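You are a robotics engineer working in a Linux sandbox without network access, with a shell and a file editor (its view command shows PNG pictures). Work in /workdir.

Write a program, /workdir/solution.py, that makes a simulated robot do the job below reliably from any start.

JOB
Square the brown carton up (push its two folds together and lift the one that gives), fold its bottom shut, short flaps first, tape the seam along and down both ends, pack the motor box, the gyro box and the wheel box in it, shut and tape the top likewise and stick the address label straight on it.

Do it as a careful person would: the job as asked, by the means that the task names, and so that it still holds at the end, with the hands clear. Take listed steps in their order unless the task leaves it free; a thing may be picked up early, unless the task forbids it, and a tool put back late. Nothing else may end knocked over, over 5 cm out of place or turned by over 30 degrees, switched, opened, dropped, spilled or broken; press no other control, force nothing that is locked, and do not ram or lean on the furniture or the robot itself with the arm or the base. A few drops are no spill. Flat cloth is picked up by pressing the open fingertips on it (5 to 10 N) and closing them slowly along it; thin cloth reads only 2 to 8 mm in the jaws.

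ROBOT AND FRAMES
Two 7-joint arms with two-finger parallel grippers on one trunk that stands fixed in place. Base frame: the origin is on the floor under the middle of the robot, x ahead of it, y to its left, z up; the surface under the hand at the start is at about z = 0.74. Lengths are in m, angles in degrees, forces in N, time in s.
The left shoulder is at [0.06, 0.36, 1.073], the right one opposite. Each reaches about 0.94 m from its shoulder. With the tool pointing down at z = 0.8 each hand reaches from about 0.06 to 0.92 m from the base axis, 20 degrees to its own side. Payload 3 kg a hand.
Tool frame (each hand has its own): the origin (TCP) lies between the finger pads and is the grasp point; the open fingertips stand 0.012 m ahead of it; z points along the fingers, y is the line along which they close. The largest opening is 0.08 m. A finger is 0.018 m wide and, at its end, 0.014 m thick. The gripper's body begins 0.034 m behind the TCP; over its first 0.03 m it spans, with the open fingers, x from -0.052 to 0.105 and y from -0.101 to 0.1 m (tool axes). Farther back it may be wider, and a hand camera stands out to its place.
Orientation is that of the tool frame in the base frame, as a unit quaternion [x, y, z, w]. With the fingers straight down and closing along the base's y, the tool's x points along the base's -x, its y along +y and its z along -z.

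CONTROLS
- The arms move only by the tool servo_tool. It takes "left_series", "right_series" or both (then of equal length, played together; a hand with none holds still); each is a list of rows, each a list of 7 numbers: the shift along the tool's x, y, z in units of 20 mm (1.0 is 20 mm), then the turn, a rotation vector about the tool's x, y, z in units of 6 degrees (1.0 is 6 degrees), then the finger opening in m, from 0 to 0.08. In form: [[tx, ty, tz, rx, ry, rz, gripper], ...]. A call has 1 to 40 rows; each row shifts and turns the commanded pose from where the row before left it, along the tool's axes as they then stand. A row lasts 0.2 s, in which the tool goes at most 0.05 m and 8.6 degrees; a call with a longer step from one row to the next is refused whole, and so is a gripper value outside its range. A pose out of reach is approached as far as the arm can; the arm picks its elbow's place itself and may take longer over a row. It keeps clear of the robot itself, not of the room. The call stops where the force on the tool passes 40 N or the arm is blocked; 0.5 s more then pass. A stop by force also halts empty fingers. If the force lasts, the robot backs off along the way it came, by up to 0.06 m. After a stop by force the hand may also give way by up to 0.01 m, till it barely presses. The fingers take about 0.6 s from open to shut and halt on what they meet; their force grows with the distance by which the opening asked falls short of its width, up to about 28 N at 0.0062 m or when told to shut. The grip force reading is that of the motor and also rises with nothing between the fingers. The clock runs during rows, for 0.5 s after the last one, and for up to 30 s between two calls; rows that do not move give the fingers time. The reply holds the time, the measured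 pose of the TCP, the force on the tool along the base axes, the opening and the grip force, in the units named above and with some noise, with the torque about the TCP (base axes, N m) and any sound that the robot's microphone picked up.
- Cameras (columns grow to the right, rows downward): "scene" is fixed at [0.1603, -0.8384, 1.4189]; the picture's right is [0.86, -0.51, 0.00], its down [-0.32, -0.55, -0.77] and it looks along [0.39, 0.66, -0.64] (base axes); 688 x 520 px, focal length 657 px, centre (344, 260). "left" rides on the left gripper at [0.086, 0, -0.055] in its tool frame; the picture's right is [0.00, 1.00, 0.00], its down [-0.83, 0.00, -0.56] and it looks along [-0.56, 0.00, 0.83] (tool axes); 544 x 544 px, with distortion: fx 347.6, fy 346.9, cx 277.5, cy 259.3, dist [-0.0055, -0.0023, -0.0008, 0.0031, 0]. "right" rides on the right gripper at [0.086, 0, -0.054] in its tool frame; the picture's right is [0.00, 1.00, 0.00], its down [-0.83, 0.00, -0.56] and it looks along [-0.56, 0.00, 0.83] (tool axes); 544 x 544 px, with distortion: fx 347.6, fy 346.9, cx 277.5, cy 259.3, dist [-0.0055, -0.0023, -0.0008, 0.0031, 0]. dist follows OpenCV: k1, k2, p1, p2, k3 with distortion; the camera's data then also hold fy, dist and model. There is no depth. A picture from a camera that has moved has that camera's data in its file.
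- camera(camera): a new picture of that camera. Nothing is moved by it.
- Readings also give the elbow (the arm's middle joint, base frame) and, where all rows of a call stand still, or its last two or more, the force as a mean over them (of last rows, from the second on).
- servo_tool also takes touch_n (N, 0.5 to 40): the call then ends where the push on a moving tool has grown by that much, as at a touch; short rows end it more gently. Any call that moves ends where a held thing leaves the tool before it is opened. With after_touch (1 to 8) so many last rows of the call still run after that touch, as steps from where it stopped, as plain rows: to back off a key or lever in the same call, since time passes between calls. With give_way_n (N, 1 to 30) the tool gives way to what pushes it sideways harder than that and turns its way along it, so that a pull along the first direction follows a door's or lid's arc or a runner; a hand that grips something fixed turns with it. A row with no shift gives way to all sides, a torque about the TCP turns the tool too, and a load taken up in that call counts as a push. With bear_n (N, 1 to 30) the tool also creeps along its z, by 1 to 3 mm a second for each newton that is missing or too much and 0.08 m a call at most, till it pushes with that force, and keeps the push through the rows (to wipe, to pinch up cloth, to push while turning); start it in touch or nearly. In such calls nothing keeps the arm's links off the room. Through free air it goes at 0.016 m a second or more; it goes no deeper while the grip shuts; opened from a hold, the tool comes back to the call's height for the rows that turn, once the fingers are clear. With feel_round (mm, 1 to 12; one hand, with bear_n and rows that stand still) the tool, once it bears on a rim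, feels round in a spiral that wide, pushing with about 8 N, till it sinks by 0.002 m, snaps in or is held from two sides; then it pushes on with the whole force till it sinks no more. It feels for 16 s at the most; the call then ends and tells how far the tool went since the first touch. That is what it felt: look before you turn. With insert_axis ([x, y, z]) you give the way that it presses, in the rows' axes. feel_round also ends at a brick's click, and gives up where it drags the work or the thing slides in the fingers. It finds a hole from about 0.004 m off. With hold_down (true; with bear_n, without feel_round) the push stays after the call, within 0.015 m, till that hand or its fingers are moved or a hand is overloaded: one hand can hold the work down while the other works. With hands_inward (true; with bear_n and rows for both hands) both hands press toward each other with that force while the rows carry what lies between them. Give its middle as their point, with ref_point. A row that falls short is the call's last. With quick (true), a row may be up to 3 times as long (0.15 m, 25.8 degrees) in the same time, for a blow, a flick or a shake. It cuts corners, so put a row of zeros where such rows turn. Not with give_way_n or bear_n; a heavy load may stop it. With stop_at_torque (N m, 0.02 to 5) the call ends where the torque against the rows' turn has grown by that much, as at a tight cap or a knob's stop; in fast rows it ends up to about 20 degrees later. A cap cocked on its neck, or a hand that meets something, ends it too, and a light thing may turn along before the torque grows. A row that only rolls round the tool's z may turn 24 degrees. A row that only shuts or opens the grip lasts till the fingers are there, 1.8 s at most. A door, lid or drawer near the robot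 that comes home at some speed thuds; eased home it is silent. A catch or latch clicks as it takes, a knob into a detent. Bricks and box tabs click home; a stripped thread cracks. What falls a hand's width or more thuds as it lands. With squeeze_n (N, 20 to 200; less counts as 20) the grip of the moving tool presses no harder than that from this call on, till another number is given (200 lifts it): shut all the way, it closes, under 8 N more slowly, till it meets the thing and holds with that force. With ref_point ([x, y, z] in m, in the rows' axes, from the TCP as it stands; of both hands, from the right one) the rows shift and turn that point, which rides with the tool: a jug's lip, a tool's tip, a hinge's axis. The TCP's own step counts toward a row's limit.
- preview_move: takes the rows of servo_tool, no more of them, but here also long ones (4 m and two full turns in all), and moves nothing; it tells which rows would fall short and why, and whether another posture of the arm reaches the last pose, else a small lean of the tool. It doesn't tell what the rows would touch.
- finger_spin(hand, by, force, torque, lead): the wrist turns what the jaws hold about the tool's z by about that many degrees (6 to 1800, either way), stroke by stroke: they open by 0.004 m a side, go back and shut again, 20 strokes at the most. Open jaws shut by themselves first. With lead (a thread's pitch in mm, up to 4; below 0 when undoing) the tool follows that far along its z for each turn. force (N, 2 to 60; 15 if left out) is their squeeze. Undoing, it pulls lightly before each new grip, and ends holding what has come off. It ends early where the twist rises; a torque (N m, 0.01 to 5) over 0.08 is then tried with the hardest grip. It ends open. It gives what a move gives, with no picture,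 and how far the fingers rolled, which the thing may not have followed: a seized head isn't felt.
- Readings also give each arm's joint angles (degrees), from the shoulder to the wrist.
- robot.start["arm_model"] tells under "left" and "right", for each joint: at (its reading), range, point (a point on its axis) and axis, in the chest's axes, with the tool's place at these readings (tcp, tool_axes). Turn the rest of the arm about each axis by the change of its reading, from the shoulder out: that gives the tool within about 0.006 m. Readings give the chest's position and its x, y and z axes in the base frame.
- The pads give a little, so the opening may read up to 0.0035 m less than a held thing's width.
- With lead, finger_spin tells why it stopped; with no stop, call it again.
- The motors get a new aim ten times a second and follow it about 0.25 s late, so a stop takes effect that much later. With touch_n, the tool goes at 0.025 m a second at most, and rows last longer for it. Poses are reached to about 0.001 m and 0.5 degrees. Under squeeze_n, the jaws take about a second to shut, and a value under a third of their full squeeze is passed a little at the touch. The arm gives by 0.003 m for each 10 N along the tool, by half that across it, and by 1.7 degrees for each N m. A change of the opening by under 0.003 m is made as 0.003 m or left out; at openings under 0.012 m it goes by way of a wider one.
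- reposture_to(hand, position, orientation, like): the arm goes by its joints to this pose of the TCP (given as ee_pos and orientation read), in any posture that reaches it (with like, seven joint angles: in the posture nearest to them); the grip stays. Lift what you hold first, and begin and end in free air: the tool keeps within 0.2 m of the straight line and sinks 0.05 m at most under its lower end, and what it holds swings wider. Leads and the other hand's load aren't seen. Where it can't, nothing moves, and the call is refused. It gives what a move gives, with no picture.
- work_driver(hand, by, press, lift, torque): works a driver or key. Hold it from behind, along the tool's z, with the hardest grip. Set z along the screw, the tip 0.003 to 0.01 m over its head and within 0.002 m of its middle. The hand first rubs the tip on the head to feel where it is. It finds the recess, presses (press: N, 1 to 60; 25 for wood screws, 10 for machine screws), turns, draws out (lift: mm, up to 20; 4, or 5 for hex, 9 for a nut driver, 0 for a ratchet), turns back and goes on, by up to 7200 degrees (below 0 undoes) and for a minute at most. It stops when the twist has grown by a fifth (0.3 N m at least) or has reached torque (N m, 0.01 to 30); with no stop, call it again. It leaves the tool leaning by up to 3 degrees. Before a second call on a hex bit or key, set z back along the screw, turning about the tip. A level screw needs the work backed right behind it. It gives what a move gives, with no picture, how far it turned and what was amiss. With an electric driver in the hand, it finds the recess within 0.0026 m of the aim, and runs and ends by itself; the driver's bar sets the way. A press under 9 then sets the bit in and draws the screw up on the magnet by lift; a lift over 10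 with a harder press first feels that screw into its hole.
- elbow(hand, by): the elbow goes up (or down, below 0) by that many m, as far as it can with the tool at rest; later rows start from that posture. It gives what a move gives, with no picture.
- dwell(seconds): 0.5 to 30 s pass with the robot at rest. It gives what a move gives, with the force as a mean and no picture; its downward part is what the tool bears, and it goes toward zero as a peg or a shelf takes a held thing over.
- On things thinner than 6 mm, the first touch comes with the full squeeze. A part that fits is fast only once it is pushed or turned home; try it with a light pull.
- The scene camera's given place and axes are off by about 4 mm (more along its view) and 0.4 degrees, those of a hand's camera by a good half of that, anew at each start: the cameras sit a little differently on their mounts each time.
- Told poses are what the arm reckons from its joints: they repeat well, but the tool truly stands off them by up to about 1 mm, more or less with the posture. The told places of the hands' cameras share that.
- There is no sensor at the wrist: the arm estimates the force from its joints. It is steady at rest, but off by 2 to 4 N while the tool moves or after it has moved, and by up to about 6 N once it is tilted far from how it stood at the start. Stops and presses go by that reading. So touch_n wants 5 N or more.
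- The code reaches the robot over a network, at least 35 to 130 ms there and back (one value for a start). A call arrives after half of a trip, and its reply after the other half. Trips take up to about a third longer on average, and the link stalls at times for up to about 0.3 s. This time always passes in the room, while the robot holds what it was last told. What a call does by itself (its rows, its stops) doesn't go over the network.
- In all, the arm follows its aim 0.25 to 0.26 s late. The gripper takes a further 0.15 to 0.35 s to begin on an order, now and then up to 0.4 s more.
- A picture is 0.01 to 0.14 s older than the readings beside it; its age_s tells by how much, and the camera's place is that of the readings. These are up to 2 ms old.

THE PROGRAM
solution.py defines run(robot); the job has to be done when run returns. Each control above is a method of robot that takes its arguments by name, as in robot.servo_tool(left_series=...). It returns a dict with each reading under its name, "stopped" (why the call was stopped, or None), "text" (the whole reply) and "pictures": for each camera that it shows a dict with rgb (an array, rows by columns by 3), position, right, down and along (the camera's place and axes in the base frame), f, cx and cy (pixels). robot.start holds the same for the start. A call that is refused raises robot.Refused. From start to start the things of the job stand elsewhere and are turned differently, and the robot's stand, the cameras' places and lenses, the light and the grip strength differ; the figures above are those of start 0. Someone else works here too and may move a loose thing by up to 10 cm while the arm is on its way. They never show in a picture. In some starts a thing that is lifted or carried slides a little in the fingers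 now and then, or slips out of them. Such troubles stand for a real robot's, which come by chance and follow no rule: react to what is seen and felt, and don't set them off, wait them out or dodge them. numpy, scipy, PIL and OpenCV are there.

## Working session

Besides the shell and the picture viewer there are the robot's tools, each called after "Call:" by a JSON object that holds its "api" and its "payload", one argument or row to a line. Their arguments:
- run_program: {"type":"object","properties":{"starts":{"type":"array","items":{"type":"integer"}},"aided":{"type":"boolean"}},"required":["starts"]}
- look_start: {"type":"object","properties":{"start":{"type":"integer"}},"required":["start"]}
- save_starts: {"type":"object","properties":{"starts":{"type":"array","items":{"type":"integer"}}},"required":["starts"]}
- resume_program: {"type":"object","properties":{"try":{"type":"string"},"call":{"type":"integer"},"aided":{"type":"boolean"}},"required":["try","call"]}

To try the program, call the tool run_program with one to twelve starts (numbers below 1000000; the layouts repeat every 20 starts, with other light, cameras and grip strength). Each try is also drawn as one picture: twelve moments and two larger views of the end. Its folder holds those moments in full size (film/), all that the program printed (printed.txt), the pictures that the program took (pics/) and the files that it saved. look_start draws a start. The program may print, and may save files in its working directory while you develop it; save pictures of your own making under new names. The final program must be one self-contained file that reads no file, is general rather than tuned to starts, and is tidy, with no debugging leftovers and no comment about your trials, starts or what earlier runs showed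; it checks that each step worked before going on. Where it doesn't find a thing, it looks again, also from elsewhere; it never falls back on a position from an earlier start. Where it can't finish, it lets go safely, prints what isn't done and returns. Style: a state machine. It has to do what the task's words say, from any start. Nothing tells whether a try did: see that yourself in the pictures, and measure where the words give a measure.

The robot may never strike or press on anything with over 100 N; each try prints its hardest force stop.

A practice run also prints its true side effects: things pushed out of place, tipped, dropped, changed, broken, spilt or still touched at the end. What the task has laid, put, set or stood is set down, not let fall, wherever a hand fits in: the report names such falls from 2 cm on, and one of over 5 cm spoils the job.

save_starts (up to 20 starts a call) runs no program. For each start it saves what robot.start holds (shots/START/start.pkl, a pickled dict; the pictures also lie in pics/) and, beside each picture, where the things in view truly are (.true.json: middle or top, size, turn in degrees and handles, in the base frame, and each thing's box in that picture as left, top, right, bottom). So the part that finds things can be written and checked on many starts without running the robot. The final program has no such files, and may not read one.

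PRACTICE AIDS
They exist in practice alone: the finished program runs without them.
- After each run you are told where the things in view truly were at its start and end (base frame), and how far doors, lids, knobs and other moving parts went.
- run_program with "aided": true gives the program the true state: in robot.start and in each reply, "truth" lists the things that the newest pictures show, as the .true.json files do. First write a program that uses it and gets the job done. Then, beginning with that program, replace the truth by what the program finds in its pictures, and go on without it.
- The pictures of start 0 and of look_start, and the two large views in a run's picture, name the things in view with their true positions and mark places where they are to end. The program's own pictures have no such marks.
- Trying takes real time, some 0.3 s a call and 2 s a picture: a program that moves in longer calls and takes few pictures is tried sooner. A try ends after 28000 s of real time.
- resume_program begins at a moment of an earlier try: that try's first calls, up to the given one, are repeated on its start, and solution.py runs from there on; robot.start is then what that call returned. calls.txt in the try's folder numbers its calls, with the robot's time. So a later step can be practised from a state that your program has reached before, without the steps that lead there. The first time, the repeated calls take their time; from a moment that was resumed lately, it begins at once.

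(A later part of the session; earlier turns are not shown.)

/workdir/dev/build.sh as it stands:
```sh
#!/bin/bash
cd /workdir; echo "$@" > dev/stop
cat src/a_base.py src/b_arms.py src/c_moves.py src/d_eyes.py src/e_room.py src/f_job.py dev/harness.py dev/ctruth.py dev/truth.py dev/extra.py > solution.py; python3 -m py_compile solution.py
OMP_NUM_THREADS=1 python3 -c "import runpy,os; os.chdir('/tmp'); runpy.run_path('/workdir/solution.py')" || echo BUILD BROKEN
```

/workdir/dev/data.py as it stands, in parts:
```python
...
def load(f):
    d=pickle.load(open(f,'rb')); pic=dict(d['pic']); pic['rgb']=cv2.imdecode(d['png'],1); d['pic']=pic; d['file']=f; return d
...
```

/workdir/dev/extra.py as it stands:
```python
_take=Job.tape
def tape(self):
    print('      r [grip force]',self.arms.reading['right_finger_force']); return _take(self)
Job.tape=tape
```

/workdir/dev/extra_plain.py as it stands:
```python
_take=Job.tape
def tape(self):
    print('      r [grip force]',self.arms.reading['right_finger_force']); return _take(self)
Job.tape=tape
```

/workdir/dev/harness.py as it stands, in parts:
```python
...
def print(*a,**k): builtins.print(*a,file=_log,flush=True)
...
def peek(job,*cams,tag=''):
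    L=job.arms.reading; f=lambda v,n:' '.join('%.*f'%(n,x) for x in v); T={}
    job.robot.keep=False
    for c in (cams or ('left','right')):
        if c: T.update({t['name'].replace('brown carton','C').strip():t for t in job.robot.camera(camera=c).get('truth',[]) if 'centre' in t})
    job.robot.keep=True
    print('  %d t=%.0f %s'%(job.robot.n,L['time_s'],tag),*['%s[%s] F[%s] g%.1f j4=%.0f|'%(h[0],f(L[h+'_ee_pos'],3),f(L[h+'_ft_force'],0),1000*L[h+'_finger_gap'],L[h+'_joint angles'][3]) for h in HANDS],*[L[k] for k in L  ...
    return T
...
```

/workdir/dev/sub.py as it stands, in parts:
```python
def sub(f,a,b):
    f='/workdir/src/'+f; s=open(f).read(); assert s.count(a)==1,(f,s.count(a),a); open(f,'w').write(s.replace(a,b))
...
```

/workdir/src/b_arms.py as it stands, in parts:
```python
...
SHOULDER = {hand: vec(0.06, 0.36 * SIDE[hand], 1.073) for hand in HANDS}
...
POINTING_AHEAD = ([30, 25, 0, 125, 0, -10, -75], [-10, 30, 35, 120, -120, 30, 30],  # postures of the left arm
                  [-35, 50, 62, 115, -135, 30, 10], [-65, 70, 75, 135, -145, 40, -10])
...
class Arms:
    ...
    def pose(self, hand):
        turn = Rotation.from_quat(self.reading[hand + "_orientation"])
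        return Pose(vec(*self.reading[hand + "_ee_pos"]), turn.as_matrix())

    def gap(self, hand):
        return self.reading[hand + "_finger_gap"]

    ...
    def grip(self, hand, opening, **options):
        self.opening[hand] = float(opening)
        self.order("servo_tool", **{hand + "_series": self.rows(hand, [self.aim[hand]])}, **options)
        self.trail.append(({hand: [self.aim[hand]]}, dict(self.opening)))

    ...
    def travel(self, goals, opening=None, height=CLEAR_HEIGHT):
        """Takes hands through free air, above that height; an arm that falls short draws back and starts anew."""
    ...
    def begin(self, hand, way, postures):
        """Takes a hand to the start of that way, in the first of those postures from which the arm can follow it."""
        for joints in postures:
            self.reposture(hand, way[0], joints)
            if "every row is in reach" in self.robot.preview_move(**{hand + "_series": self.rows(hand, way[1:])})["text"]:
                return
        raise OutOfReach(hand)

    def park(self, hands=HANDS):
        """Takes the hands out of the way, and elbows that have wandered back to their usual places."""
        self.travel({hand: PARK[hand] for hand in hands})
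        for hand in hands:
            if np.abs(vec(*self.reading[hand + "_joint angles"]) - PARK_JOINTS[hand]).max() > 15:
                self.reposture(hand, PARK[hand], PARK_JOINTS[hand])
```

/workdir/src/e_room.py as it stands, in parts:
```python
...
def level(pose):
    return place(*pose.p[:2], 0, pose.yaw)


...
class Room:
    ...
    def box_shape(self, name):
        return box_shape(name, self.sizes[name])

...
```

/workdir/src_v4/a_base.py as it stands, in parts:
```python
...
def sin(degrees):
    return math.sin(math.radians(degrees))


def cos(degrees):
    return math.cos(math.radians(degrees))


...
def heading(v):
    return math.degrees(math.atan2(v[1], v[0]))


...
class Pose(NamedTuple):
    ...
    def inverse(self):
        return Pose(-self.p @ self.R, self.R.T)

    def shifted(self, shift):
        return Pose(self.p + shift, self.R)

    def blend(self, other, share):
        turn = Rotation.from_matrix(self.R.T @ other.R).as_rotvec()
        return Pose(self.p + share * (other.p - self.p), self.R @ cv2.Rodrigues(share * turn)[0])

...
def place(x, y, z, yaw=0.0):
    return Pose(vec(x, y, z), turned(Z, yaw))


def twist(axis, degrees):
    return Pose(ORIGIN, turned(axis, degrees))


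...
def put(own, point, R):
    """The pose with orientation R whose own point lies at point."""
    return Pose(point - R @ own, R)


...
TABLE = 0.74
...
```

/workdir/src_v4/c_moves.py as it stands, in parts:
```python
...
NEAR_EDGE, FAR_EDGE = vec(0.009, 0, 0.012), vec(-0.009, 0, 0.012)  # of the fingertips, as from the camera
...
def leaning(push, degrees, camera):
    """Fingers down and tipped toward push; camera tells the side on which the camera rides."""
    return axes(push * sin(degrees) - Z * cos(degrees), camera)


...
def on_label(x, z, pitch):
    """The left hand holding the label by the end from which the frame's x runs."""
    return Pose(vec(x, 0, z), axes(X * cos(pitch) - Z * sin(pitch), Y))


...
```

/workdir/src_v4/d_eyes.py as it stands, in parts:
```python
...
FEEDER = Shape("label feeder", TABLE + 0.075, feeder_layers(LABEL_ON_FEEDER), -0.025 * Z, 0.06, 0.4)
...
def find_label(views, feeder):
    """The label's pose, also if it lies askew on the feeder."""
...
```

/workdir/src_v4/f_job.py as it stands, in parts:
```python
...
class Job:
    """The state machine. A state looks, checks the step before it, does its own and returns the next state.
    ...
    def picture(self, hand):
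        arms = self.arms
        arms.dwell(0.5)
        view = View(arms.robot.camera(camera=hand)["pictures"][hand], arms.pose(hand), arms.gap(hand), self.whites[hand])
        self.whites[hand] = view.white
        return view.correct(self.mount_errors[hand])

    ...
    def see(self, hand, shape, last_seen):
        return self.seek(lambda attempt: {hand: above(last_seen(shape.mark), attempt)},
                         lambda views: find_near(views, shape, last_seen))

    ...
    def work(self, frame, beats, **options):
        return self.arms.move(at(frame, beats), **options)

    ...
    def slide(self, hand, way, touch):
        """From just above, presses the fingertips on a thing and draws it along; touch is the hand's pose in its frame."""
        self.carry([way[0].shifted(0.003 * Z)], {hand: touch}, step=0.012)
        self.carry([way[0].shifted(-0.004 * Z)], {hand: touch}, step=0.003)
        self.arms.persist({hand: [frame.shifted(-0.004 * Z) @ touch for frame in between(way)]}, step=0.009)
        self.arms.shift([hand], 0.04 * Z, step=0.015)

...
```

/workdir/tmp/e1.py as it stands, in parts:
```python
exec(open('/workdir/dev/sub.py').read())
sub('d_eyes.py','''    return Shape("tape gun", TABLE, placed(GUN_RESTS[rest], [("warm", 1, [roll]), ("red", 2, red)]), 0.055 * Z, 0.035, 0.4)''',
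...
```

```bash
cd /workdir && ls runs/153_start344/data | grep take_label; grep -n "def find_label" -A22 src/d_eyes.py; grep -n "^FEEDER" -B3 -A14 src/d_eyes.py;  python3 - <<'P'
import glob,cv2,numpy as np,pickle
ims=[]
for f in sorted(glob.glob('/workdir/runs/153_start344/data/*take_label*'))[:8]:
    d=pickle.load(open(f,'rb')); im=cv2.imdecode(d['png'],1); T=d['T']
    print(f.split('/')[-1],np.round(d['hand'][0],4),[(n,T[n]['centre'],T[n]['yaw'],T[n].get('tilt')) for n in('label feeder','address label') if n in T])
    cv2.putText(im,f.split('/')[-1][:3],(10,30),0,1,(0,255,255),2); ims.append(cv2.resize(im,(400,400)))
cv2.imwrite('/workdir/tmp/m.png',np.vstack([np.hstack(ims[:4]),np.hstack(ims[4:8])]))
P
```

```text
483_take_label_left.pkl
485_take_label_left.pkl
490_take_label_left.pkl
496_take_label_left.pkl
505_take_label_left.pkl
507_take_label_left.pkl
511_take_label_left.pkl
524_take_label_left.pkl
527_take_label_left.pkl
530_take_label_left.pkl
538_take_label_left.pkl
540_take_label_left.pkl
544_take_label_left.pkl
550_take_label_left.pkl
559_take_label_left.pkl
561_take_label_left.pkl
327:def find_label(views, feeder):
328-    """The label's pose, also if it lies askew on the feeder."""
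329-    def model(x, y, yaw, *label):
330-        return placed(place(x, y, FEEDER.height, yaw), feeder_layers(label_pose(*label)))
331-
332-    def label_pose(along, across, skew):
333-        return place(along, across, 0, skew) @ LABEL_ON_FEEDER
334-
335-    guesses = [(*feeder.p[:2], feeder.yaw - skew * share, 0, 0, skew) for skew in range(-48, 49, 8) for share in (0, 0.5, 1)]
336-    for _ in range(2):
337-        values, quality = fit(views, model, guesses, (0.006, 0.006, 5, 0.006, 0.006, 5))
338-        guesses = [values]
339-    if quality < FEEDER.least:
340-        raise Unseen("label")
341-    return place(*values[:2], FEEDER.height, values[2]) @ label_pose(*values[3:])
342-
343-
344-FLAPS = {"far": X, "near": -X, "left": Y, "right": -Y}  # each with the way that its wall faces
345-
346-
347-def carton_shape(depth, shear, flaps):
348-    """The body, down to that depth, and the flaps, folded in by those angles."""
349-    half = vec(LENGTH + BOARD, WIDTH + BOARD, 0)
207-    return [("dark", 1, [corners((-0.059, -0.06, -0.075), (0.059, 0.06, 0)), label(LABEL)]), ("dark", -2, [label(LABEL)])]
208-
209-
210:FEEDER = Shape("label feeder", TABLE + 0.075, feeder_layers(LABEL_ON_FEEDER), -0.025 * Z, 0.06, 0.4)
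211-STUCK_LABEL = Shape("label", ON_BOTTOM + LID, [("white", 2, [LABEL]), ("white", -1, [LABEL + 0.007 * np.sign(LABEL)])],
212-                    ORIGIN, 0.03, 0.3, 180)
213-
214-
215-def placed(frame, layers):
216-    return [(colour, weight, [frame(part) for part in parts]) for colour, weight, parts in layers]
217-
218-
219-def box_shape(name, size, floor=TABLE):
220-    """A box with that size along its x, y and z; it most likely rests on a broad face."""
221-    return Shape(name, floor + size[2] / 2, [(name, 1, [corners(-size / 2, size / 2)])], size / 2 * Z, 0.03, 0.15, 180,
222-                 1.1 if size.argmin() == 2 else 1)
223-
224-
483_take_label_left.pkl [0.6508 0.0174 1.0759] [('label feeder', [0.778, 0.008, 0.777], -113.0, 0), ('address label', [0.743, 0.023, 0.815], -113.0, 0)]
485_take_label_left.pkl [0.6508 0.0174 1.0758] [('label feeder', [0.778, 0.008, 0.777], -113.0, 0), ('address label', [0.743, 0.023, 0.815], -113.0, 0)]
490_take_label_left.pkl [0.6733 0.0521 0.8651] [('label feeder', [0.778, 0.008, 0.777], -113.0, 0), ('address label', [0.743, 0.023, 0.815], -113.0, 0)]
496_take_label_left.pkl [0.7237 0.0302 0.9044] [('label feeder', [0.778, 0.008, 0.777], -113.0, 0), ('address label', [0.769, 0.012, 0.815], -113.0, 0)]
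505_take_label_left.pkl [0.651  0.0181 1.076 ] [('label feeder', [0.778, 0.008, 0.777], -113.0, 0), ('address label', [0.769, 0.012, 0.815], -113.0, 0)]
507_take_label_left.pkl [0.651  0.0181 1.076 ] [('label feeder', [0.778, 0.008, 0.777], -113.0, 0), ('address label', [0.769, 0.012, 0.815], -113.0, 0)]
511_take_label_left.pkl [0.6972 0.0396 0.8651] [('label feeder', [0.778, 0.008, 0.777], -113.0, 0), ('address label', [0.769, 0.012, 0.815], -113.0, 0)]
524_take_label_left.pkl [0.6476 0.0114 1.0762] [('label feeder', [0.778, 0.008, 0.777], -113.0, 0), ('address label', [0.769, 0.012, 0.815], -113.0, 0)]
```

View /workdir/tmp/m.png

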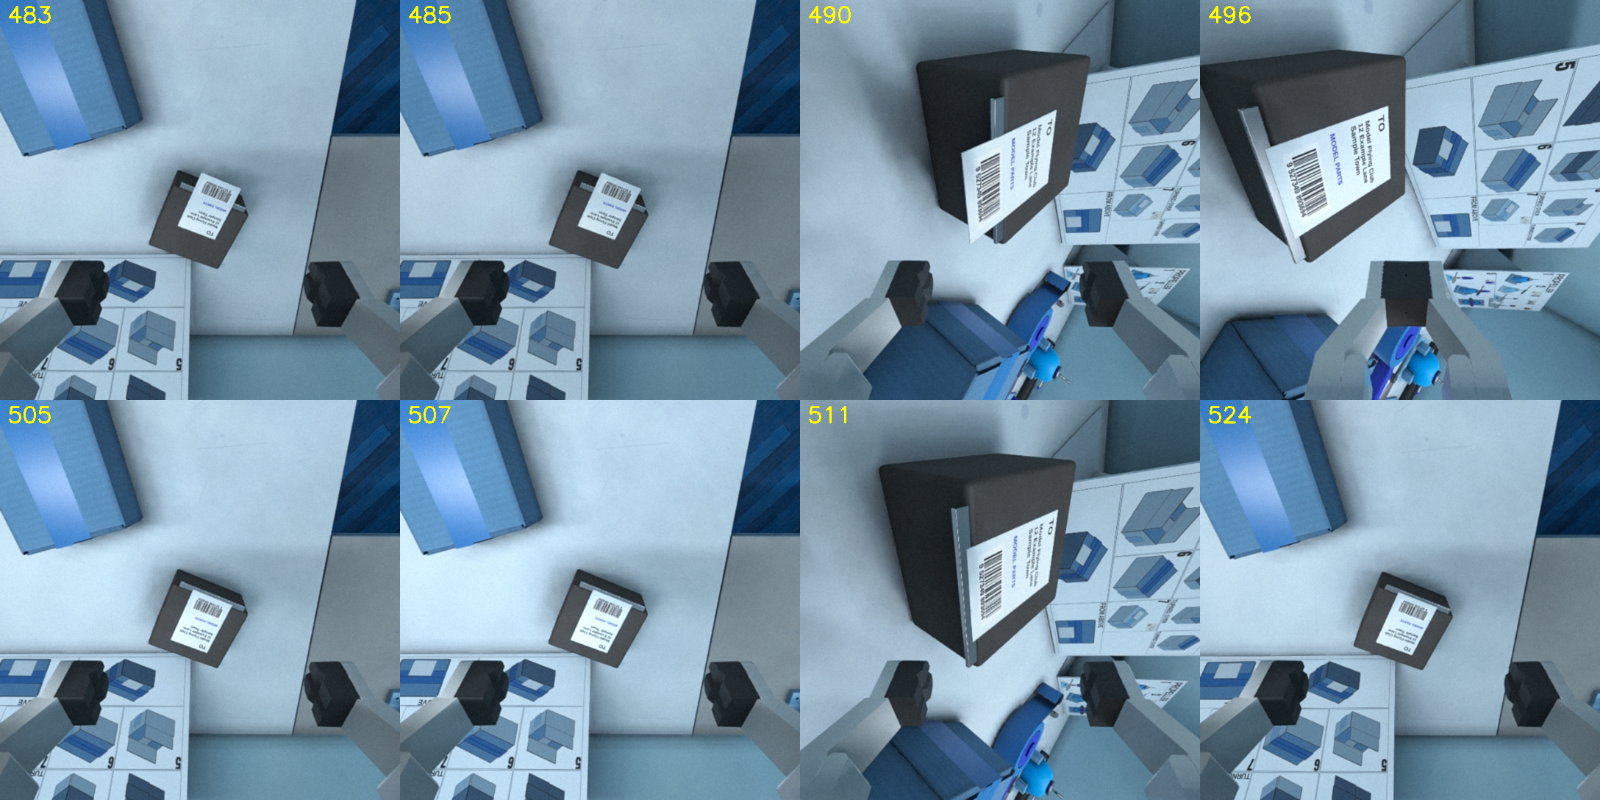

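```bash
cd /workdir && grep -n "^LABEL\|LABEL_ON_FEEDER =" src/*.py; cp dev/extra_plain.py dev/extra.py && cat >> dev/extra.py <<'E'
def take_label(self):
    arms, room = self.arms, self.room
    def L(tag,pic=True):
        r=arms.reading; T={t['name']:t for t in self.robot.camera(camera='left')['truth']} if pic else {}
        t=T.get('address label',{}); P=label.inverse()@arms.pose(LEFT)
        print('     ',tag,self.robot.n,'hand in label',np.round(1e3*P.p,1),'gap %.1f'%(1e3*arms.gap(LEFT)),'F',np.round(r['left_ft_force'],1),np.round(r['left_joint angles']),t and (np.round(1e3*label.inverse()(t['centre'])),t['yaw'],t.get('tilt')))
    arms.park()
    room.feeder = self.see(LEFT, FEEDER, room.feeder)
    label = find_label([self.picture(LEFT)], room.feeder); print('far',label.p,label.yaw)
    farthest = (-0.09, 0.2), (-0.08, 0.05), (-0.07, 0.01), (-0.025, 0.01), (-0.02, 0.1)
    arms.begin(LEFT, [label @ on_label(x, z, 36) for x, z in farthest], POINTING_AHEAD[min(self.visit - 1, 2):])
    self.work(label, [{LEFT: on_label(-0.075, 0.05, 38)}], opening=0.06)
    close = find_label([self.picture(LEFT)], room.feeder); print('close',close.p,close.yaw)
    label = label.blend(close, 0.5); L('above')
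    self.work(label, [{LEFT: on_label(-0.065, 0.018, 38)}], step=0.015); L('before')
    self.work(label, [{LEFT: on_label(-0.031, 0.018, 38)}], step=0.006); L('in')
    arms.grip(LEFT, 0); L('shut')
    self.work(label, [{LEFT: on_label(-0.028, 0.045, 38)}, {LEFT: on_label(-0.02, 0.09, 38)}], step=0.006); L('up')
    return None
Job.take_label=take_label
Job.let_go=lambda self:None
E
bash dev/build.sh
```

```text
src/d_eyes.py:196:LABEL = corners((-0.045, -0.03, 0), (0.045, 0.03, 0))
src/d_eyes.py:197:LABEL_ON_FEEDER, LABEL_ON_CARTON = place(-0.038, 0, 0), place(0, 0.032, LID)
```

Call:
{"api": "resume_program", "payload": {
  "try": "153_start344",
  "call": 478,
  "aided": true
}}

```text
start 344: the program crashed; ended at 989 s after 0 calls; force stops 0; side effects: none; picture: runs/154_start344/film.png
truly, at the start (base frame, m): brown carton middle [0.567, -0.225, 0.742], turned 3.0 degrees; motor box middle [0.533, 0.113, 0.758], turned 100.0 degrees; brown carton inside top [0.569, -0.263, 0.811], turned 3.0 degrees; gyro box middle [0.774, 0.15, 0.753], turned 80.0 degrees; wheel box middle [0.549, -0.043, 0.755], turned -82.0 degrees; address label middle [0.743, 0.023, 0.815], turned -113.0 degrees; brown carton left bottom flap middle [0.543, -0.301, 0.748], turned to 0.0 degrees (shut 90.0, open 0.0); brown carton front bottom flap middle [0.571, -0.304, 0.742], turned to 0.0 degrees (shut 90.0, open 0.0); brown carton left wall middle [0.539, -0.226, 0.748], turned to 2.0 degrees (shut 90.0, open 0.0); red tape gun middle [0.668, -0.449, 0.769], turned 16.0 degrees; brown carton back bottom flap middle [0.706, -0.297, 0.75], turned to 0.0 degrees (shut 90.0, open 0.0); brown carton left top flap middle [0.535, -0.151, 0.748], turned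 to 0.0 degrees (shut 90.0, open 0.0); brown carton front top flap middle [0.563, -0.146, 0.742], turned to 0.0 degrees (shut 90.0, open 0.0); brown carton back wall middle [0.702, -0.218, 0.75], turned to 178.0 degrees (shut 90.0, open 0.0); new propeller middle [0.599, -0.61, 0.765], turned 0.0 degrees; label feeder middle [0.778, 0.008, 0.777], turned -113.0 degrees
truly, at the end (base frame, m): brown carton middle [0.535, -0.101, 0.786], turned 14.0 degrees; motor box middle [0.517, -0.184, 0.765], turned 13.0 degrees; brown carton inside top [0.551, -0.169, 0.748], turned 14.0 degrees; gyro box middle [0.517, -0.181, 0.796], turned 12.0 degrees; wheel box middle [0.596, -0.161, 0.762], turned 12.0 degrees; address label middle [0.743, 0.023, 0.815], turned -113.0 degrees; brown carton left top flap middle [0.492, -0.182, 0.827], turned to 89.9 degrees (shut 90.0, open 0.0); brown carton right top flap middle [0.613, -0.155, 0.827], turned to 89.9 degrees (shut 90.0, open 0.0); brown carton back top flap middle [0.562, -0.202, 0.831], turned to 90.0 degrees (shut 90.0, open 0.0); brown carton front top flap middle [0.543, -0.135, 0.831], turned to 90.3 degrees (shut 90.0, open 0.0); brown carton left wall middle [0.458, -0.191, 0.786], turned to 88.7 degrees (shut 90.0, open 0.0); label feeder middle [0.778, 0.008, 0.777], turned -113.0 degrees; brown carton back wall middle [0.57, -0.236, 0.786], turned to 91.3 degrees (shut 90.0, open 0.0); brown carton back bottom flap middle [0.562, -0.202, 0.742], turned to 90.0 degrees (shut 90.0, open 0.0); red tape gun middle [0.66, -0.449, 0.769], turned 16.0 degrees; carton leaflet middle [0.975, -0.216, 0.873], turned -89.0 degrees
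truly, parts that move: brown carton left bottom flap turns from 90 (shut) to 0 (open) degrees: 0 at the start, 0 to 154.8 on the way, 89.7 at the end; brown carton front bottom flap turns from 90 (shut) to 0 (open) degrees: 0 at the start, 0 to 90.4 on the way, 90 at the end; brown carton left wall turns from 90 (shut) to 0 (open) degrees: 2 at the start, 2 to 133.6 on the way, 88.7 at the end; brown carton back bottom flap turns from 90 (shut) to 0 (open) degrees: 0 at the start, -1.6 to 90.4 on the way, 90 at the end; brown carton left top flap turns from 90 (shut) to 0 (open) degrees: 0 at the start, 0 to 99.9 on the way, 89.9 at the end; brown carton front top flap turns from 90 (shut) to 0 (open) degrees: 0 at the start, -84.1 to 90.4 on the way, 90.3 at the end; brown carton back wall turns from 90 (shut) to 0 (open) degrees: 178 at the start, 46.4 to 178 on the way, 91.3 at the end; brown carton back top flap turns from 90 (shut) to 0 (open) degrees: 0 at the start, -84 to 90.4 on the way, 90 at the end
Traceback (most recent call last):
  File "solution.py", line 2395, in run
    job=Job(Spy(robot)); job.robot=job.arms.robot; SPY[0]=job.robot; job.robot.job=job; state=resume(job); first=state is not None; state=state or job.survey
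                                                                                              ~~~~~~^^^^^
  File "solution.py", line 2322, in resume
    raise RuntimeError('no checkpoint')
RuntimeError: no checkpoint
```

```bash
cd /workdir && cat runs/154_start344/log.txt | cut -c1-220 | grep -v "votes\|not found"; sed -n 484,497p runs/153_start344/calls.txt
```

```text
484 999.3 s dwell
485 999.5 s camera
486 1003.3 s reposture_to
487 1003.4 s preview_move
488 1007.2 s reposture_to
489 1007.4 s preview_move
490 1008.8 s servo_tool
491 1010.0 s dwell
492 1010.1 s camera
493 1011.6 s servo_tool
494 1013.4 s servo_tool
495 1016.1 s servo_tool
496 1019.3 s servo_tool
497 1020.4 s dwell
```

```bash
cd /workdir && sed -n 476,481p runs/153_start344/calls.txt; echo "153_start344/ck_478_take_label.pkl" > dev/hint
```

```text
476 986.5 s dwell
477 986.7 s camera
478 987.8 s dwell
479 992.5 s servo_tool
480 994.2 s reposture_to
481 996.8 s servo_tool
```

Call:
{"api": "resume_program", "payload": {
  "try": "153_start344",
  "call": 478,
  "aided": true
}}

```text
start 344: the program ran to its end; ended at 1022 s after 23 calls; force stops 0; side effects: parcel label is still touched; picture: runs/155_start344/film.png
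truly, at the start (base frame, m): brown carton middle [0.567, -0.225, 0.742], turned 3.0 degrees; motor box middle [0.533, 0.113, 0.758], turned 100.0 degrees; brown carton inside top [0.569, -0.263, 0.811], turned 3.0 degrees; gyro box middle [0.774, 0.15, 0.753], turned 80.0 degrees; wheel box middle [0.549, -0.043, 0.755], turned -82.0 degrees; address label middle [0.743, 0.023, 0.815], turned -113.0 degrees; brown carton left bottom flap middle [0.543, -0.301, 0.748], turned to 0.0 degrees (shut 90.0, open 0.0); brown carton front bottom flap middle [0.571, -0.304, 0.742], turned to 0.0 degrees (shut 90.0, open 0.0); brown carton left wall middle [0.539, -0.226, 0.748], turned to 2.0 degrees (shut 90.0, open 0.0); red tape gun middle [0.668, -0.449, 0.769], turned 16.0 degrees; brown carton back bottom flap middle [0.706, -0.297, 0.75], turned to 0.0 degrees (shut 90.0, open 0.0); brown carton left top flap middle [0.535, -0.151, 0.748], turned to 0.0 degrees (shut 90.0, open 0.0); brown carton front top flap middle [0.563, -0.146, 0.742], turned to 0.0 degrees (shut 90.0, open 0.0); brown carton back wall middle [0.702, -0.218, 0.75], turned to 178.0 degrees (shut 90.0, open 0.0); new propeller middle [0.599, -0.61, 0.765], turned 0.0 degrees; label feeder middle [0.778, 0.008, 0.777], turned -113.0 degrees
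truly, at the end (base frame, m): brown carton middle [0.535, -0.101, 0.786], turned 14.0 degrees; address label middle [0.76, 0.015, 0.869], turned -113.0 degrees; label feeder middle [0.778, 0.008, 0.777], turned -113.0 degrees; brown carton right wall middle [0.647, -0.146, 0.786], turned to 88.7 degrees (shut 90.0, open 0.0); brown carton right top flap middle [0.613, -0.155, 0.827], turned to 89.9 degrees (shut 90.0, open 0.0); brown carton front top flap middle [0.543, -0.135, 0.831], turned to 90.3 degrees (shut 90.0, open 0.0); brown carton back top flap middle [0.562, -0.202, 0.831], turned to 90.0 degrees (shut 90.0, open 0.0); brown carton front bottom flap middle [0.543, -0.135, 0.742], turned to 90.0 degrees (shut 90.0, open 0.0); brown carton left top flap middle [0.492, -0.182, 0.827], turned to 89.9 degrees (shut 90.0, open 0.0); brown carton back wall middle [0.57, -0.236, 0.786], turned to 91.3 degrees (shut 90.0, open 0.0); carton leaflet middle [0.975, -0.216, 0.873], turned -89.0 degrees; new propeller middle [0.599, -0.61, 0.765], turned 0.0 degrees; brown carton left wall middle [0.458, -0.191, 0.786], turned to 88.7 degrees (shut 90.0, open 0.0); thick washer middle [0.504, -0.702, 0.751], turned 90.0 degrees; red tape gun middle [0.66, -0.449, 0.769], turned 16.0 degrees; knurled nut middle [0.504, -0.754, 0.753], turned 90.0 degrees
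truly, parts that move: brown carton left bottom flap turns from 90 (shut) to 0 (open) degrees: 0 at the start, 0 to 0 on the way, 0 at the end; brown carton front bottom flap turns from 90 (shut) to 0 (open) degrees: 0 at the start, 0 to 90 on the way, 90 at the end; brown carton left wall turns from 90 (shut) to 0 (open) degrees: 2 at the start, 2 to 88.7 on the way, 88.7 at the end; brown carton back bottom flap turns from 90 (shut) to 0 (open) degrees: 0 at the start, 0 to 0 on the way, 0 at the end; brown carton left top flap turns from 90 (shut) to 0 (open) degrees: 0 at the start, 0 to 89.9 on the way, 89.9 at the end; brown carton front top flap turns from 90 (shut) to 0 (open) degrees: 0 at the start, 0 to 90.3 on the way, 90.3 at the end; brown carton back wall turns from 90 (shut) to 0 (open) degrees: 178 at the start, 91.3 to 178 on the way, 91.3 at the end; brown carton right top flap turns from 90 (shut) to 0 (open) degrees: 89.9 at the start, 89.9 to 89.9 on the way, 89.9 at the end
```

```bash
cd /workdir && cat runs/155_start344/log.txt | cut -c1-220 | grep -v "votes\|not found"
```

```text
dt -0.900000000000091 [ 0.0006  0.     -0.0002 -0.0005 -0.0009  0.0003]
resumed /workdir/runs/153_start344/ck_478_take_label.pkl
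   483 label feeder at 0.776 0.008 -24 err  -1.9  -1.3  -0.6 q0.85
far [0.7422 0.0227 0.815 ] -23.346181708261167
close [0.7427 0.0219 0.815 ] -23.475618443876293
      above 491 hand in label [-75.6   0.3  49.9] gap 59.8 F [ 0.6 -3.2 -2. ] [ -21.   48.   48.  108. -142.   23.   22.] (array([0., 1., 0.]), -113.0, 0)
      before 493 hand in label [-64.9  -0.8  18.2] gap 59.8 F [-1.1 -2.8 -1.6] [ -19.   54.   46.  104. -145.   24.   23.] (array([0., 1., 0.]), -113.0, 0)
      in 495 hand in label [-30.8  -0.7  18.4] gap 59.8 F [-1.5 -1.6 -1. ] [ -15.   57.   44.   96. -140.   22.   17.] (array([0., 1., 0.]), -113.0, 0)
      shut 497 hand in label [-30.5  -0.1  18.5] gap 0.9 F [ 0.3 -3.5  0.2] [ -15.   57.   44.   96. -140.   22.   18.] (array([19.,  0.,  7.]), -114.0, 0)
      up 499 hand in label [-20.9  -0.1  89.5] gap 0.3 F [-1.6 -3.3 -2.4] [ -14.   48.   43.   97. -127.   17.   10.] (array([19.,  0., 54.]), -113.0, 44)
end 499 1021.4 not done: ['stick the label on']
```

```bash
cd /workdir && rm dev/hint; cat > tmp/depth.py <<'P'
import glob,pickle,numpy as np,re,sys
rows=[]
for d in sorted(glob.glob('/workdir/runs/1[2-9][0-9]_start*')):
    fs=sorted(glob.glob(d+'/data/*take_label_left.pkl'))
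    for f in fs:
        x=pickle.load(open(f,'rb')); T=x['T']
        if x['gap']<0.004 and 'address label' in T:
            p,R=x['hand']; c=(np.array(T['address label']['centre'])-p)@R
            rows.append((d.split('/')[-1][:3],int(d.split('start')[1]),np.round(1e3*c).astype(int),T['address label'].get('tilt')))
print(len(rows))
print('; '.join('%s/%d(%d) %d'%(r[0],r[1],r[1]%20,57-r[2][2]) for r in rows))
P
python3 tmp/depth.py
```

```text
60
129/104(4) 24; 130/89(9) 23; 135/112(12) 7; 135/113(13) 23; 135/114(14) 22; 135/115(15) 22; 135/116(16) 23; 135/117(17) 23; 135/118(18) 23; 135/119(19) 10; 135/120(0) 23; 135/121(1) 14; 138/212(12) 18; 138/219(19) 21; 138/225(5) 9; 138/226(6) 18; 138/227(7) 14; 138/229(9) 11; 138/230(10) 19; 138/231(11) 21; 138/232(12) 22; 138/233(13) 23; 141/234(14) 15; 141/235(15) 22; 141/236(16) 14; 141/237(17) 24; 141/238(18) 10; 141/239(19) 20; 141/240(0) 23; 141/241(1) 22; 141/242(2) 12; 141/243(3) 24; 141/248(8) 22; 141/250(10) 20; 145/253(13) 23; 145/260(0) 23; 145/261(1) 21; 145/263(3) 21; 145/264(4) 17; 145/269(9) 22; 146/263(3) 5; 146/283(3) 20; 146/303(3) 23; 146/323(3) 12; 147/285(5) 23; 147/286(6) 14; 147/287(7) 3; 147/288(8) 16; 147/290(10) 11; 147/291(11) 21; 147/292(12) 12; 147/294(14) 16; 147/295(15) 22; 147/296(16) 19; 147/297(17) 22; 151/282(2) 22; 153/344(4) -37; 153/344(4) -20; 155/344(4) 11; 155/344(4) 4
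```

```bash
cd /workdir && cat > tmp/depth2.py <<'P'
import glob,pickle,numpy as np,re,sys,math
rows=[]
for d in sorted(glob.glob('/workdir/runs/1[2-9][0-9]_start*')):
    fs=sorted(glob.glob(d+'/data/*take_label_left.pkl')); true=None
    g=re.findall(r'grip force\] ([\d.]+)',open(d+'/log.txt').read()) if fs else []
    for f in fs:
        x=pickle.load(open(f,'rb')); T=x['T']
        if 'address label' not in T: continue
        if true is None: true=T['address label']
        if x['gap']<0.004:
            p,R=x['hand']; c=(np.array(T['address label']['centre'])-p)@R
            a=math.radians(true['yaw']+90); F=np.array([[math.cos(a),-math.sin(a),0],[math.sin(a),math.cos(a),0],[0,0,1]])
            e=(p-np.array(true['centre']))@F-[-0.02,0,0.09]; z=R[:,2]@F
            rows.append((57-1e3*c[2],d.split('/')[-1],np.round(1e3*e,1),round(math.degrees(math.atan2(z[1],z[0])),1),np.round(1e3*c[:2]),T['address label'].get('tilt'),g[:1])); break
for r in sorted(rows,key=lambda r:r[0]): print('%.0f'%r[0],*r[1:])
P
python3 tmp/depth2.py
```

```text
-37 153_start344 [-0.6 -0.9 -0.6] -0.4 [  1. -40.] 0 ['31.8']
3 147_start287 [-1.8 -0.6  0.2] 0.1 [ 1. -3.] 44 ['31.9']
5 146_start263 [-1.8  0.7 -0.2] -0.2 [-0. -4.] 44 ['29.4']
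7 135_start112 [-0.2  0.4 -0.2] 0.6 [-1. -4.] 44 ['37.5']
9 138_start225 [-0.4  0.6 -0.3] -0.3 [-2. -4.] 45 ['30.1']
10 135_start119 [ 0.1 -0.1 -0.2] -0.3 [ 1. -3.] 44 ['40.2']
10 141_start238 [-2.3 -0.7  0.1] 0.3 [-0. -3.] 44 ['44.1']
11 147_start290 [-0.2  0.8  0.6] -0.1 [-2. -4.] 44 ['24.8']
11 155_start344 [-10.6  -0.7 -71.5] -0.5 [ 0. 21.] 0 []
11 138_start229 [-5.7  0.  -1.5] -1.1 [ 0. -3.] 44 ['25.5']
12 146_start323 [-0.4 -0.6 -0.8] -0.5 [ 2. -4.] 44 ['45.1']
12 141_start242 [-1.3  0.2 -0.5] -0.2 [ 0. -3.] 44 ['31.4']
12 147_start292 [ 0.   0.5 -0.2] 0.0 [-2. -5.] 44 ['31.8']
14 138_start227 [-1.7  0.3 -0.1] 0.1 [-0. -4.] 44 ['39.6']
14 135_start121 [ 0.4 -0.1 -0.2] 0.7 [-0. -4.] 44 ['27.2']
14 147_start286 [-0.2 -1.3 -0.3] -0.6 [ 1. -4.] 45 ['30.8']
14 141_start236 [-2.5 -0.7 -0.5] 0.3 [ 0. -3.] 44 ['29.0']
15 141_start234 [ 0.2 -0.2 -0.3] 0.6 [ 0. -3.] 44 ['28.5']
16 147_start288 [ 0.3 -0.9 -0.4] -0.2 [ 1. -4.] 44 ['26.6']
16 147_start294 [-0.9  0.5  0.1] -0.2 [ 0. -4.] 44 ['40.2']
17 145_start264 [-1.6  1.  -0.2] -0.4 [-1. -4.] 44 ['45.1']
18 138_start212 [0.4 0.2 0.1] 0.5 [-1. -4.] 44 ['41.6']
18 138_start226 [-0.3  0.4 -0.2] -0.8 [-0. -4.] 44 ['42.8']
19 147_start296 [-1.1 -0.7  0.2] 0.1 [ 0. -4.] 44 ['27.6']
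19 138_start230 [-0.6  1.  -0.3] -0.4 [-0. -4.] 44 ['42.8']
20 141_start250 [-2.  -0.3  0.1] 0.1 [-1. -4.] 44 ['24.1']
20 146_start283 [-2.7  1.8 -0.1] -0.5 [-2. -3.] 44 ['28.0']
20 141_start239 [-0.8 -0.3 -0.5] -0.4 [-1. -4.] 44 ['21.7']
21 145_start263 [-2.2  0.3  0.1] -0.5 [-0. -3.] 44 ['29.3']
21 138_start219 [ 0.2 -0.5 -0.4] -0.1 [ 1. -4.] 44 ['24.8']
21 145_start261 [-2.1  0.9 -0.1] -0.7 [-2. -4.] 44 ['23.0']
21 147_start291 [-1.9  0.1 -0.9] -0.1 [ 1. -4.] 44 ['36.2']
21 138_start231 [-1.8  0.8 -0.3] 0.1 [-1. -3.] 44 ['29.1']
22 141_start241 [-0.9  1.8  0.2] -0.3 [-1. -3.] 44 ['37.9']
22 147_start297 [-0.6  0.3 -0.6] 0.5 [-0. -4.] 44 ['40.1']
22 135_start114 [-1.2 -0.3 -0.4] 0.6 [ 1. -4.] 44 ['35.0']
22 138_start232 [-0.3 -0.2  0.2] 1.2 [-1. -4.] 44 ['28.2']
22 135_start115 [-0.6  0.2  0. ] -0.2 [-0. -4.] 44 ['33.9']
22 145_start269 [-1.  -0.9 -0.1] 0.0 [ 1. -3.] 44 ['43.0']
22 151_start282 [-1.1  0.5  0.1] -0.4 [-1. -4.] 44 ['37.1']
22 141_start248 [-0.8  0.4 -0.7] -0.3 [ 0. -4.] 44 ['35.3']
22 141_start235 [-1.  -0.2  0. ] -0.5 [ 0. -4.] 44 ['35.2']
22 147_start295 [-1.6  1.2 -0.8] -0.8 [-1. -2.] 44 ['34.9']
23 135_start116 [-1.3 -0.4 -0.4] 0.3 [ 0. -4.] 44 ['29.6']
23 135_start118 [-1.  -0.9 -0.2] 0.2 [ 0. -3.] 44 ['27.9']
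23 141_start240 [ 0.3 -1.2 -0.2] -0.2 [ 0. -4.] 44 ['24.7']
23 135_start113 [-0.3  0.5 -0.2] -0.7 [-0. -4.] 44 ['23.7']
23 138_start233 [-0.5  0.7 -0.2] 0.3 [ 0. -4.] 44 ['39.9']
23 135_start120 [-0.  -0.2  0.2] -0.2 [ 0. -4.] 44 ['40.2']
23 135_start117 [-0.1 -0.9 -0.1] 0.6 [ 1. -4.] 44 ['36.3']
23 146_start303 [-0.9  0.9 -0.6] -0.9 [-1. -3.] 44 ['38.0']
23 145_start253 [ 0.9  1.3 -0.3] -0.8 [-1. -4.] 44 ['20.1']
23 130_start89 [ 0.6  0.4 -0.5] 1.0 [-0. -4.] 44 []
23 147_start285 [-0.2  0.6 -0.5] 0.4 [ 0. -4.] 44 ['34.8']
23 145_start260 [ 0.2 -0.2 -0.1] 0.4 [-0. -4.] 44 ['25.0']
24 129_start104 [ 0.5 -0.9 -0.3] -0.9 [ 1. -4.] 44 []
24 141_start243 [ 0.6  0.  -0.2] -0.8 [ 0. -4.] 44 ['30.1']
24 141_start237 [ 0.3  0.2 -0.3] 0.2 [-0. -4.] 44 ['35.3']
```

```bash
cd /workdir && python3 - <<'P'
s=open('dev/extra.py').read()
s=s.replace("""    self.work(label, [{LEFT: on_label(-0.065, 0.018, 38)}], step=0.015); L('before')
    self.work(label, [{LEFT: on_label(-0.031, 0.018, 38)}], step=0.006); L('in')
""","""    self.work(label, [{LEFT: on_label(-0.065, 0.003, 38)}], step=0.015, opening=0.024); L('before')
    self.work(label, [{LEFT: on_label(-0.031, 0.003, 38)}], step=0.006); L('in')
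    self.work(label, [{LEFT: on_label(-0.031, 0.018, 38)}], step=0.003); L('lifted')
""").replace("(-0.07, 0.01), (-0.025, 0.01)","(-0.07, 0), (-0.025, 0)")
open('dev/extra.py','w').write(s)
P
echo "153_start344/ck_478_take_label.pkl" > dev/hint; bash dev/build.sh
```

```text
(no output)
```

Call:
{"api": "resume_program", "payload": {
  "try": "153_start344",
  "call": 478,
  "aided": true
}}

```text
start 344: the program ran to its end; ended at 1022 s after 25 calls; force stops 0; side effects: parcel label is still touched; picture: runs/156_start344/film.png
truly, at the start (base frame, m): brown carton middle [0.567, -0.225, 0.742], turned 3.0 degrees; motor box middle [0.533, 0.113, 0.758], turned 100.0 degrees; brown carton inside top [0.569, -0.263, 0.811], turned 3.0 degrees; gyro box middle [0.774, 0.15, 0.753], turned 80.0 degrees; wheel box middle [0.549, -0.043, 0.755], turned -82.0 degrees; address label middle [0.743, 0.023, 0.815], turned -113.0 degrees; brown carton left bottom flap middle [0.543, -0.301, 0.748], turned to 0.0 degrees (shut 90.0, open 0.0); brown carton front bottom flap middle [0.571, -0.304, 0.742], turned to 0.0 degrees (shut 90.0, open 0.0); brown carton left wall middle [0.539, -0.226, 0.748], turned to 2.0 degrees (shut 90.0, open 0.0); red tape gun middle [0.668, -0.449, 0.769], turned 16.0 degrees; brown carton back bottom flap middle [0.706, -0.297, 0.75], turned to 0.0 degrees (shut 90.0, open 0.0); brown carton left top flap middle [0.535, -0.151, 0.748], turned to 0.0 degrees (shut 90.0, open 0.0); brown carton front top flap middle [0.563, -0.146, 0.742], turned to 0.0 degrees (shut 90.0, open 0.0); brown carton back wall middle [0.702, -0.218, 0.75], turned to 178.0 degrees (shut 90.0, open 0.0); new propeller middle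 [0.599, -0.61, 0.765], turned 0.0 degrees; label feeder middle [0.778, 0.008, 0.777], turned -113.0 degrees
truly, at the end (base frame, m): brown carton middle [0.535, -0.101, 0.786], turned 14.0 degrees; address label middle [0.749, 0.02, 0.879], turned -113.0 degrees; label feeder middle [0.778, 0.008, 0.777], turned -113.0 degrees; brown carton right wall middle [0.647, -0.146, 0.786], turned to 88.7 degrees (shut 90.0, open 0.0); brown carton right top flap middle [0.613, -0.155, 0.827], turned to 89.9 degrees (shut 90.0, open 0.0); brown carton front top flap middle [0.543, -0.135, 0.831], turned to 90.3 degrees (shut 90.0, open 0.0); brown carton back top flap middle [0.562, -0.202, 0.831], turned to 90.0 degrees (shut 90.0, open 0.0); brown carton left top flap middle [0.492, -0.182, 0.827], turned to 89.9 degrees (shut 90.0, open 0.0); brown carton back wall middle [0.57, -0.236, 0.786], turned to 91.3 degrees (shut 90.0, open 0.0); carton leaflet middle [0.975, -0.216, 0.873], turned -89.0 degrees; new propeller middle [0.599, -0.61, 0.765], turned 0.0 degrees; brown carton left wall middle [0.458, -0.191, 0.786], turned to 88.7 degrees (shut 90.0, open 0.0); thick washer middle [0.504, -0.702, 0.751], turned 90.0 degrees; red tape gun middle [0.66, -0.449, 0.769], turned 16.0 degrees; knurled nut middle [0.504, -0.754, 0.753], turned 90.0 degrees; spinner cone middle [0.504, -0.814, 0.771], turned 90.0 degrees
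truly, parts that move: brown carton left bottom flap turns from 90 (shut) to 0 (open) degrees: 0 at the start, 0 to 0 on the way, 0 at the end; brown carton front bottom flap turns from 90 (shut) to 0 (open) degrees: 0 at the start, 0 to 0 on the way, 0 at the end; brown carton left wall turns from 90 (shut) to 0 (open) degrees: 2 at the start, 2 to 88.7 on the way, 88.7 at the end; brown carton back bottom flap turns from 90 (shut) to 0 (open) degrees: 0 at the start, 0 to 0 on the way, 0 at the end; brown carton left top flap turns from 90 (shut) to 0 (open) degrees: 0 at the start, 0 to 89.9 on the way, 89.9 at the end; brown carton front top flap turns from 90 (shut) to 0 (open) degrees: 0 at the start, 0 to 90.3 on the way, 90.3 at the end; brown carton back wall turns from 90 (shut) to 0 (open) degrees: 178 at the start, 91.3 to 178 on the way, 91.3 at the end; brown carton right top flap turns from 90 (shut) to 0 (open) degrees: 89.9 at the start, 89.9 to 89.9 on the way, 89.9 at the end
```

```bash
cd /workdir && cat runs/156_start344/log.txt | cut -c1-220 | grep -v "votes\|not found"; python3 - <<'P'
import glob,cv2,numpy as np
fs=sorted(glob.glob('/workdir/runs/156_start344/pics/*left.png'))[-5:]
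ims=[cv2.imread(f)[150:470,110:430] for f in fs]
cv2.imwrite('/workdir/tmp/m.png',np.hstack(ims))
P
```

```text
dt -0.900000000000091 [ 0.0006  0.     -0.0002 -0.0005 -0.0009  0.0003]
resumed /workdir/runs/153_start344/ck_478_take_label.pkl
   483 label feeder at 0.777 0.008 -23 err  -0.8  -0.9  -0.3 q0.85
far [0.7418 0.0229 0.815 ] -23.117420637013552
close [0.7424 0.0218 0.815 ] -23.958757587041028
      above 491 hand in label [-75.8  -0.5  49.9] gap 59.8 F [ 0.4 -3.4 -0.7] [ -21.   48.   47.  108. -141.   24.   23.] (array([1., 1., 0.]), -113.0, 0)
      before 493 hand in label [-65.4  -0.7   2.8] gap 23.6 F [-2.  -3.5 -1.3] [ -19.   55.   46.  104. -147.   25.   24.] (array([1., 1., 0.]), -113.0, 0)
      in 495 hand in label [-30.9  -0.4   3.5] gap 23.6 F [-0.8 -1.7 -1.6] [ -15.   58.   43.   96. -142.   22.   19.] (array([1., 1., 0.]), -113.0, 0)
      lifted 497 hand in label [-30.7  -0.4  17.6] gap 23.6 F [-0.3 -3.5 -2.6] [ -15.   57.   43.   96. -140.   22.   18.] (array([2., 0., 6.]), -113.0, 0)
      shut 499 hand in label [-29.8  -0.6  18.6] gap 0.3 F [-1.4 -3.4 -1.6] [ -15.   57.   43.   96. -140.   21.   18.] (array([ 7.,  1., 11.]), -113.0, 7)
      up 501 hand in label [-20.3  -0.   90. ] gap 0.3 F [ 0.2 -4.2 -2.6] [ -14.   48.   42.   97. -126.   17.   10.] (array([ 7.,  1., 64.]), -113.0, 44)
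end 501 1022.0 not done: ['stick the label on']
```

View /workdir/tmp/m.png

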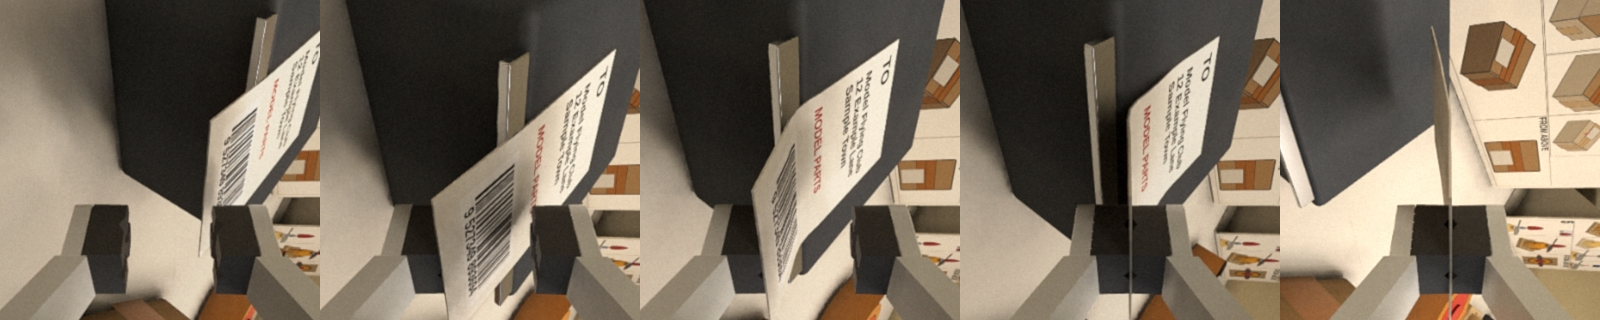

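```bash
cd /workdir && python3 - <<'P'
exec(open('/workdir/dev/sub.py').read())
sub('f_job.py','''    def take_label(self):
        arms, room = self.arms, self.room
''','''    def take_label(self):
        """Lifts the label's overhanging end on the lower finger before the jaws shut, so that they don't shove it away."""
        arms, room = self.arms, self.room
''')
sub('f_job.py','(-0.07, 0.01), (-0.025, 0.01)','(-0.07, 0), (-0.025, 0)')
sub('f_job.py','''            self.work(label, [{LEFT: on_label(-0.065, 0.018, 38)}], step=0.015)
            self.work(label, [{LEFT: on_label(-0.031, 0.018, 38)}], step=0.006)
''','''            self.work(label, [{LEFT: on_label(-0.065, 0.003, 38)}], opening=0.024, step=0.015)
            self.work(label, [{LEFT: on_label(-0.03, 0.003, 38)}], step=0.006)
        self.work(label, [{LEFT: on_label(-0.031, 0.018, 38)}], step=0.003)
''')
P
cp dev/extra_plain.py dev/extra.py && cat >> dev/extra.py <<'E'
_pack=Job.pack; ONCE=[0]
def pack(self):
    if not ONCE[0]:
        ONCE[0]=1; room=self.room; n='gyro box'
        self.arms.park(); room.boxes[n]=self.see(LEFT,room.box_shape(n),room.boxes[n]); box=level(room.boxes[n]); size=room.sizes[n]
        goal=place(*FAR,0,box.yaw); d=heading(goal.p-SHOULDER[LEFT])
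        touch=twist(Z,d-box.yaw)@put(NEAR_EDGE,(TABLE+size[2])*Z,leaning(X,25,-X))
        self.arms.travel({LEFT:(box@touch).shifted(0.05*Z)},opening=0.03); self.slide(LEFT,[box,goal],touch); peek(self,'left'); print('#### pushed',self.robot.T.get(n))
    return _pack(self)
Job.pack=pack; FAR=(0.872,0.14)
_sb=Job.shift_box
def shift_box(self,name,slide):
    print('   shift',name,[(p.p[:2],round(p.yaw)) for p in slide.way],'z',(slide.way[0]@slide.touch).R[:,2],slide.opening,slide.merit); _sb(self,name,slide)
Job.shift_box=shift_box
E
echo "153_start344/ck_267_pack.pkl" > dev/hint; bash dev/build.sh fold_short_flaps
```

```text
(no output)
```

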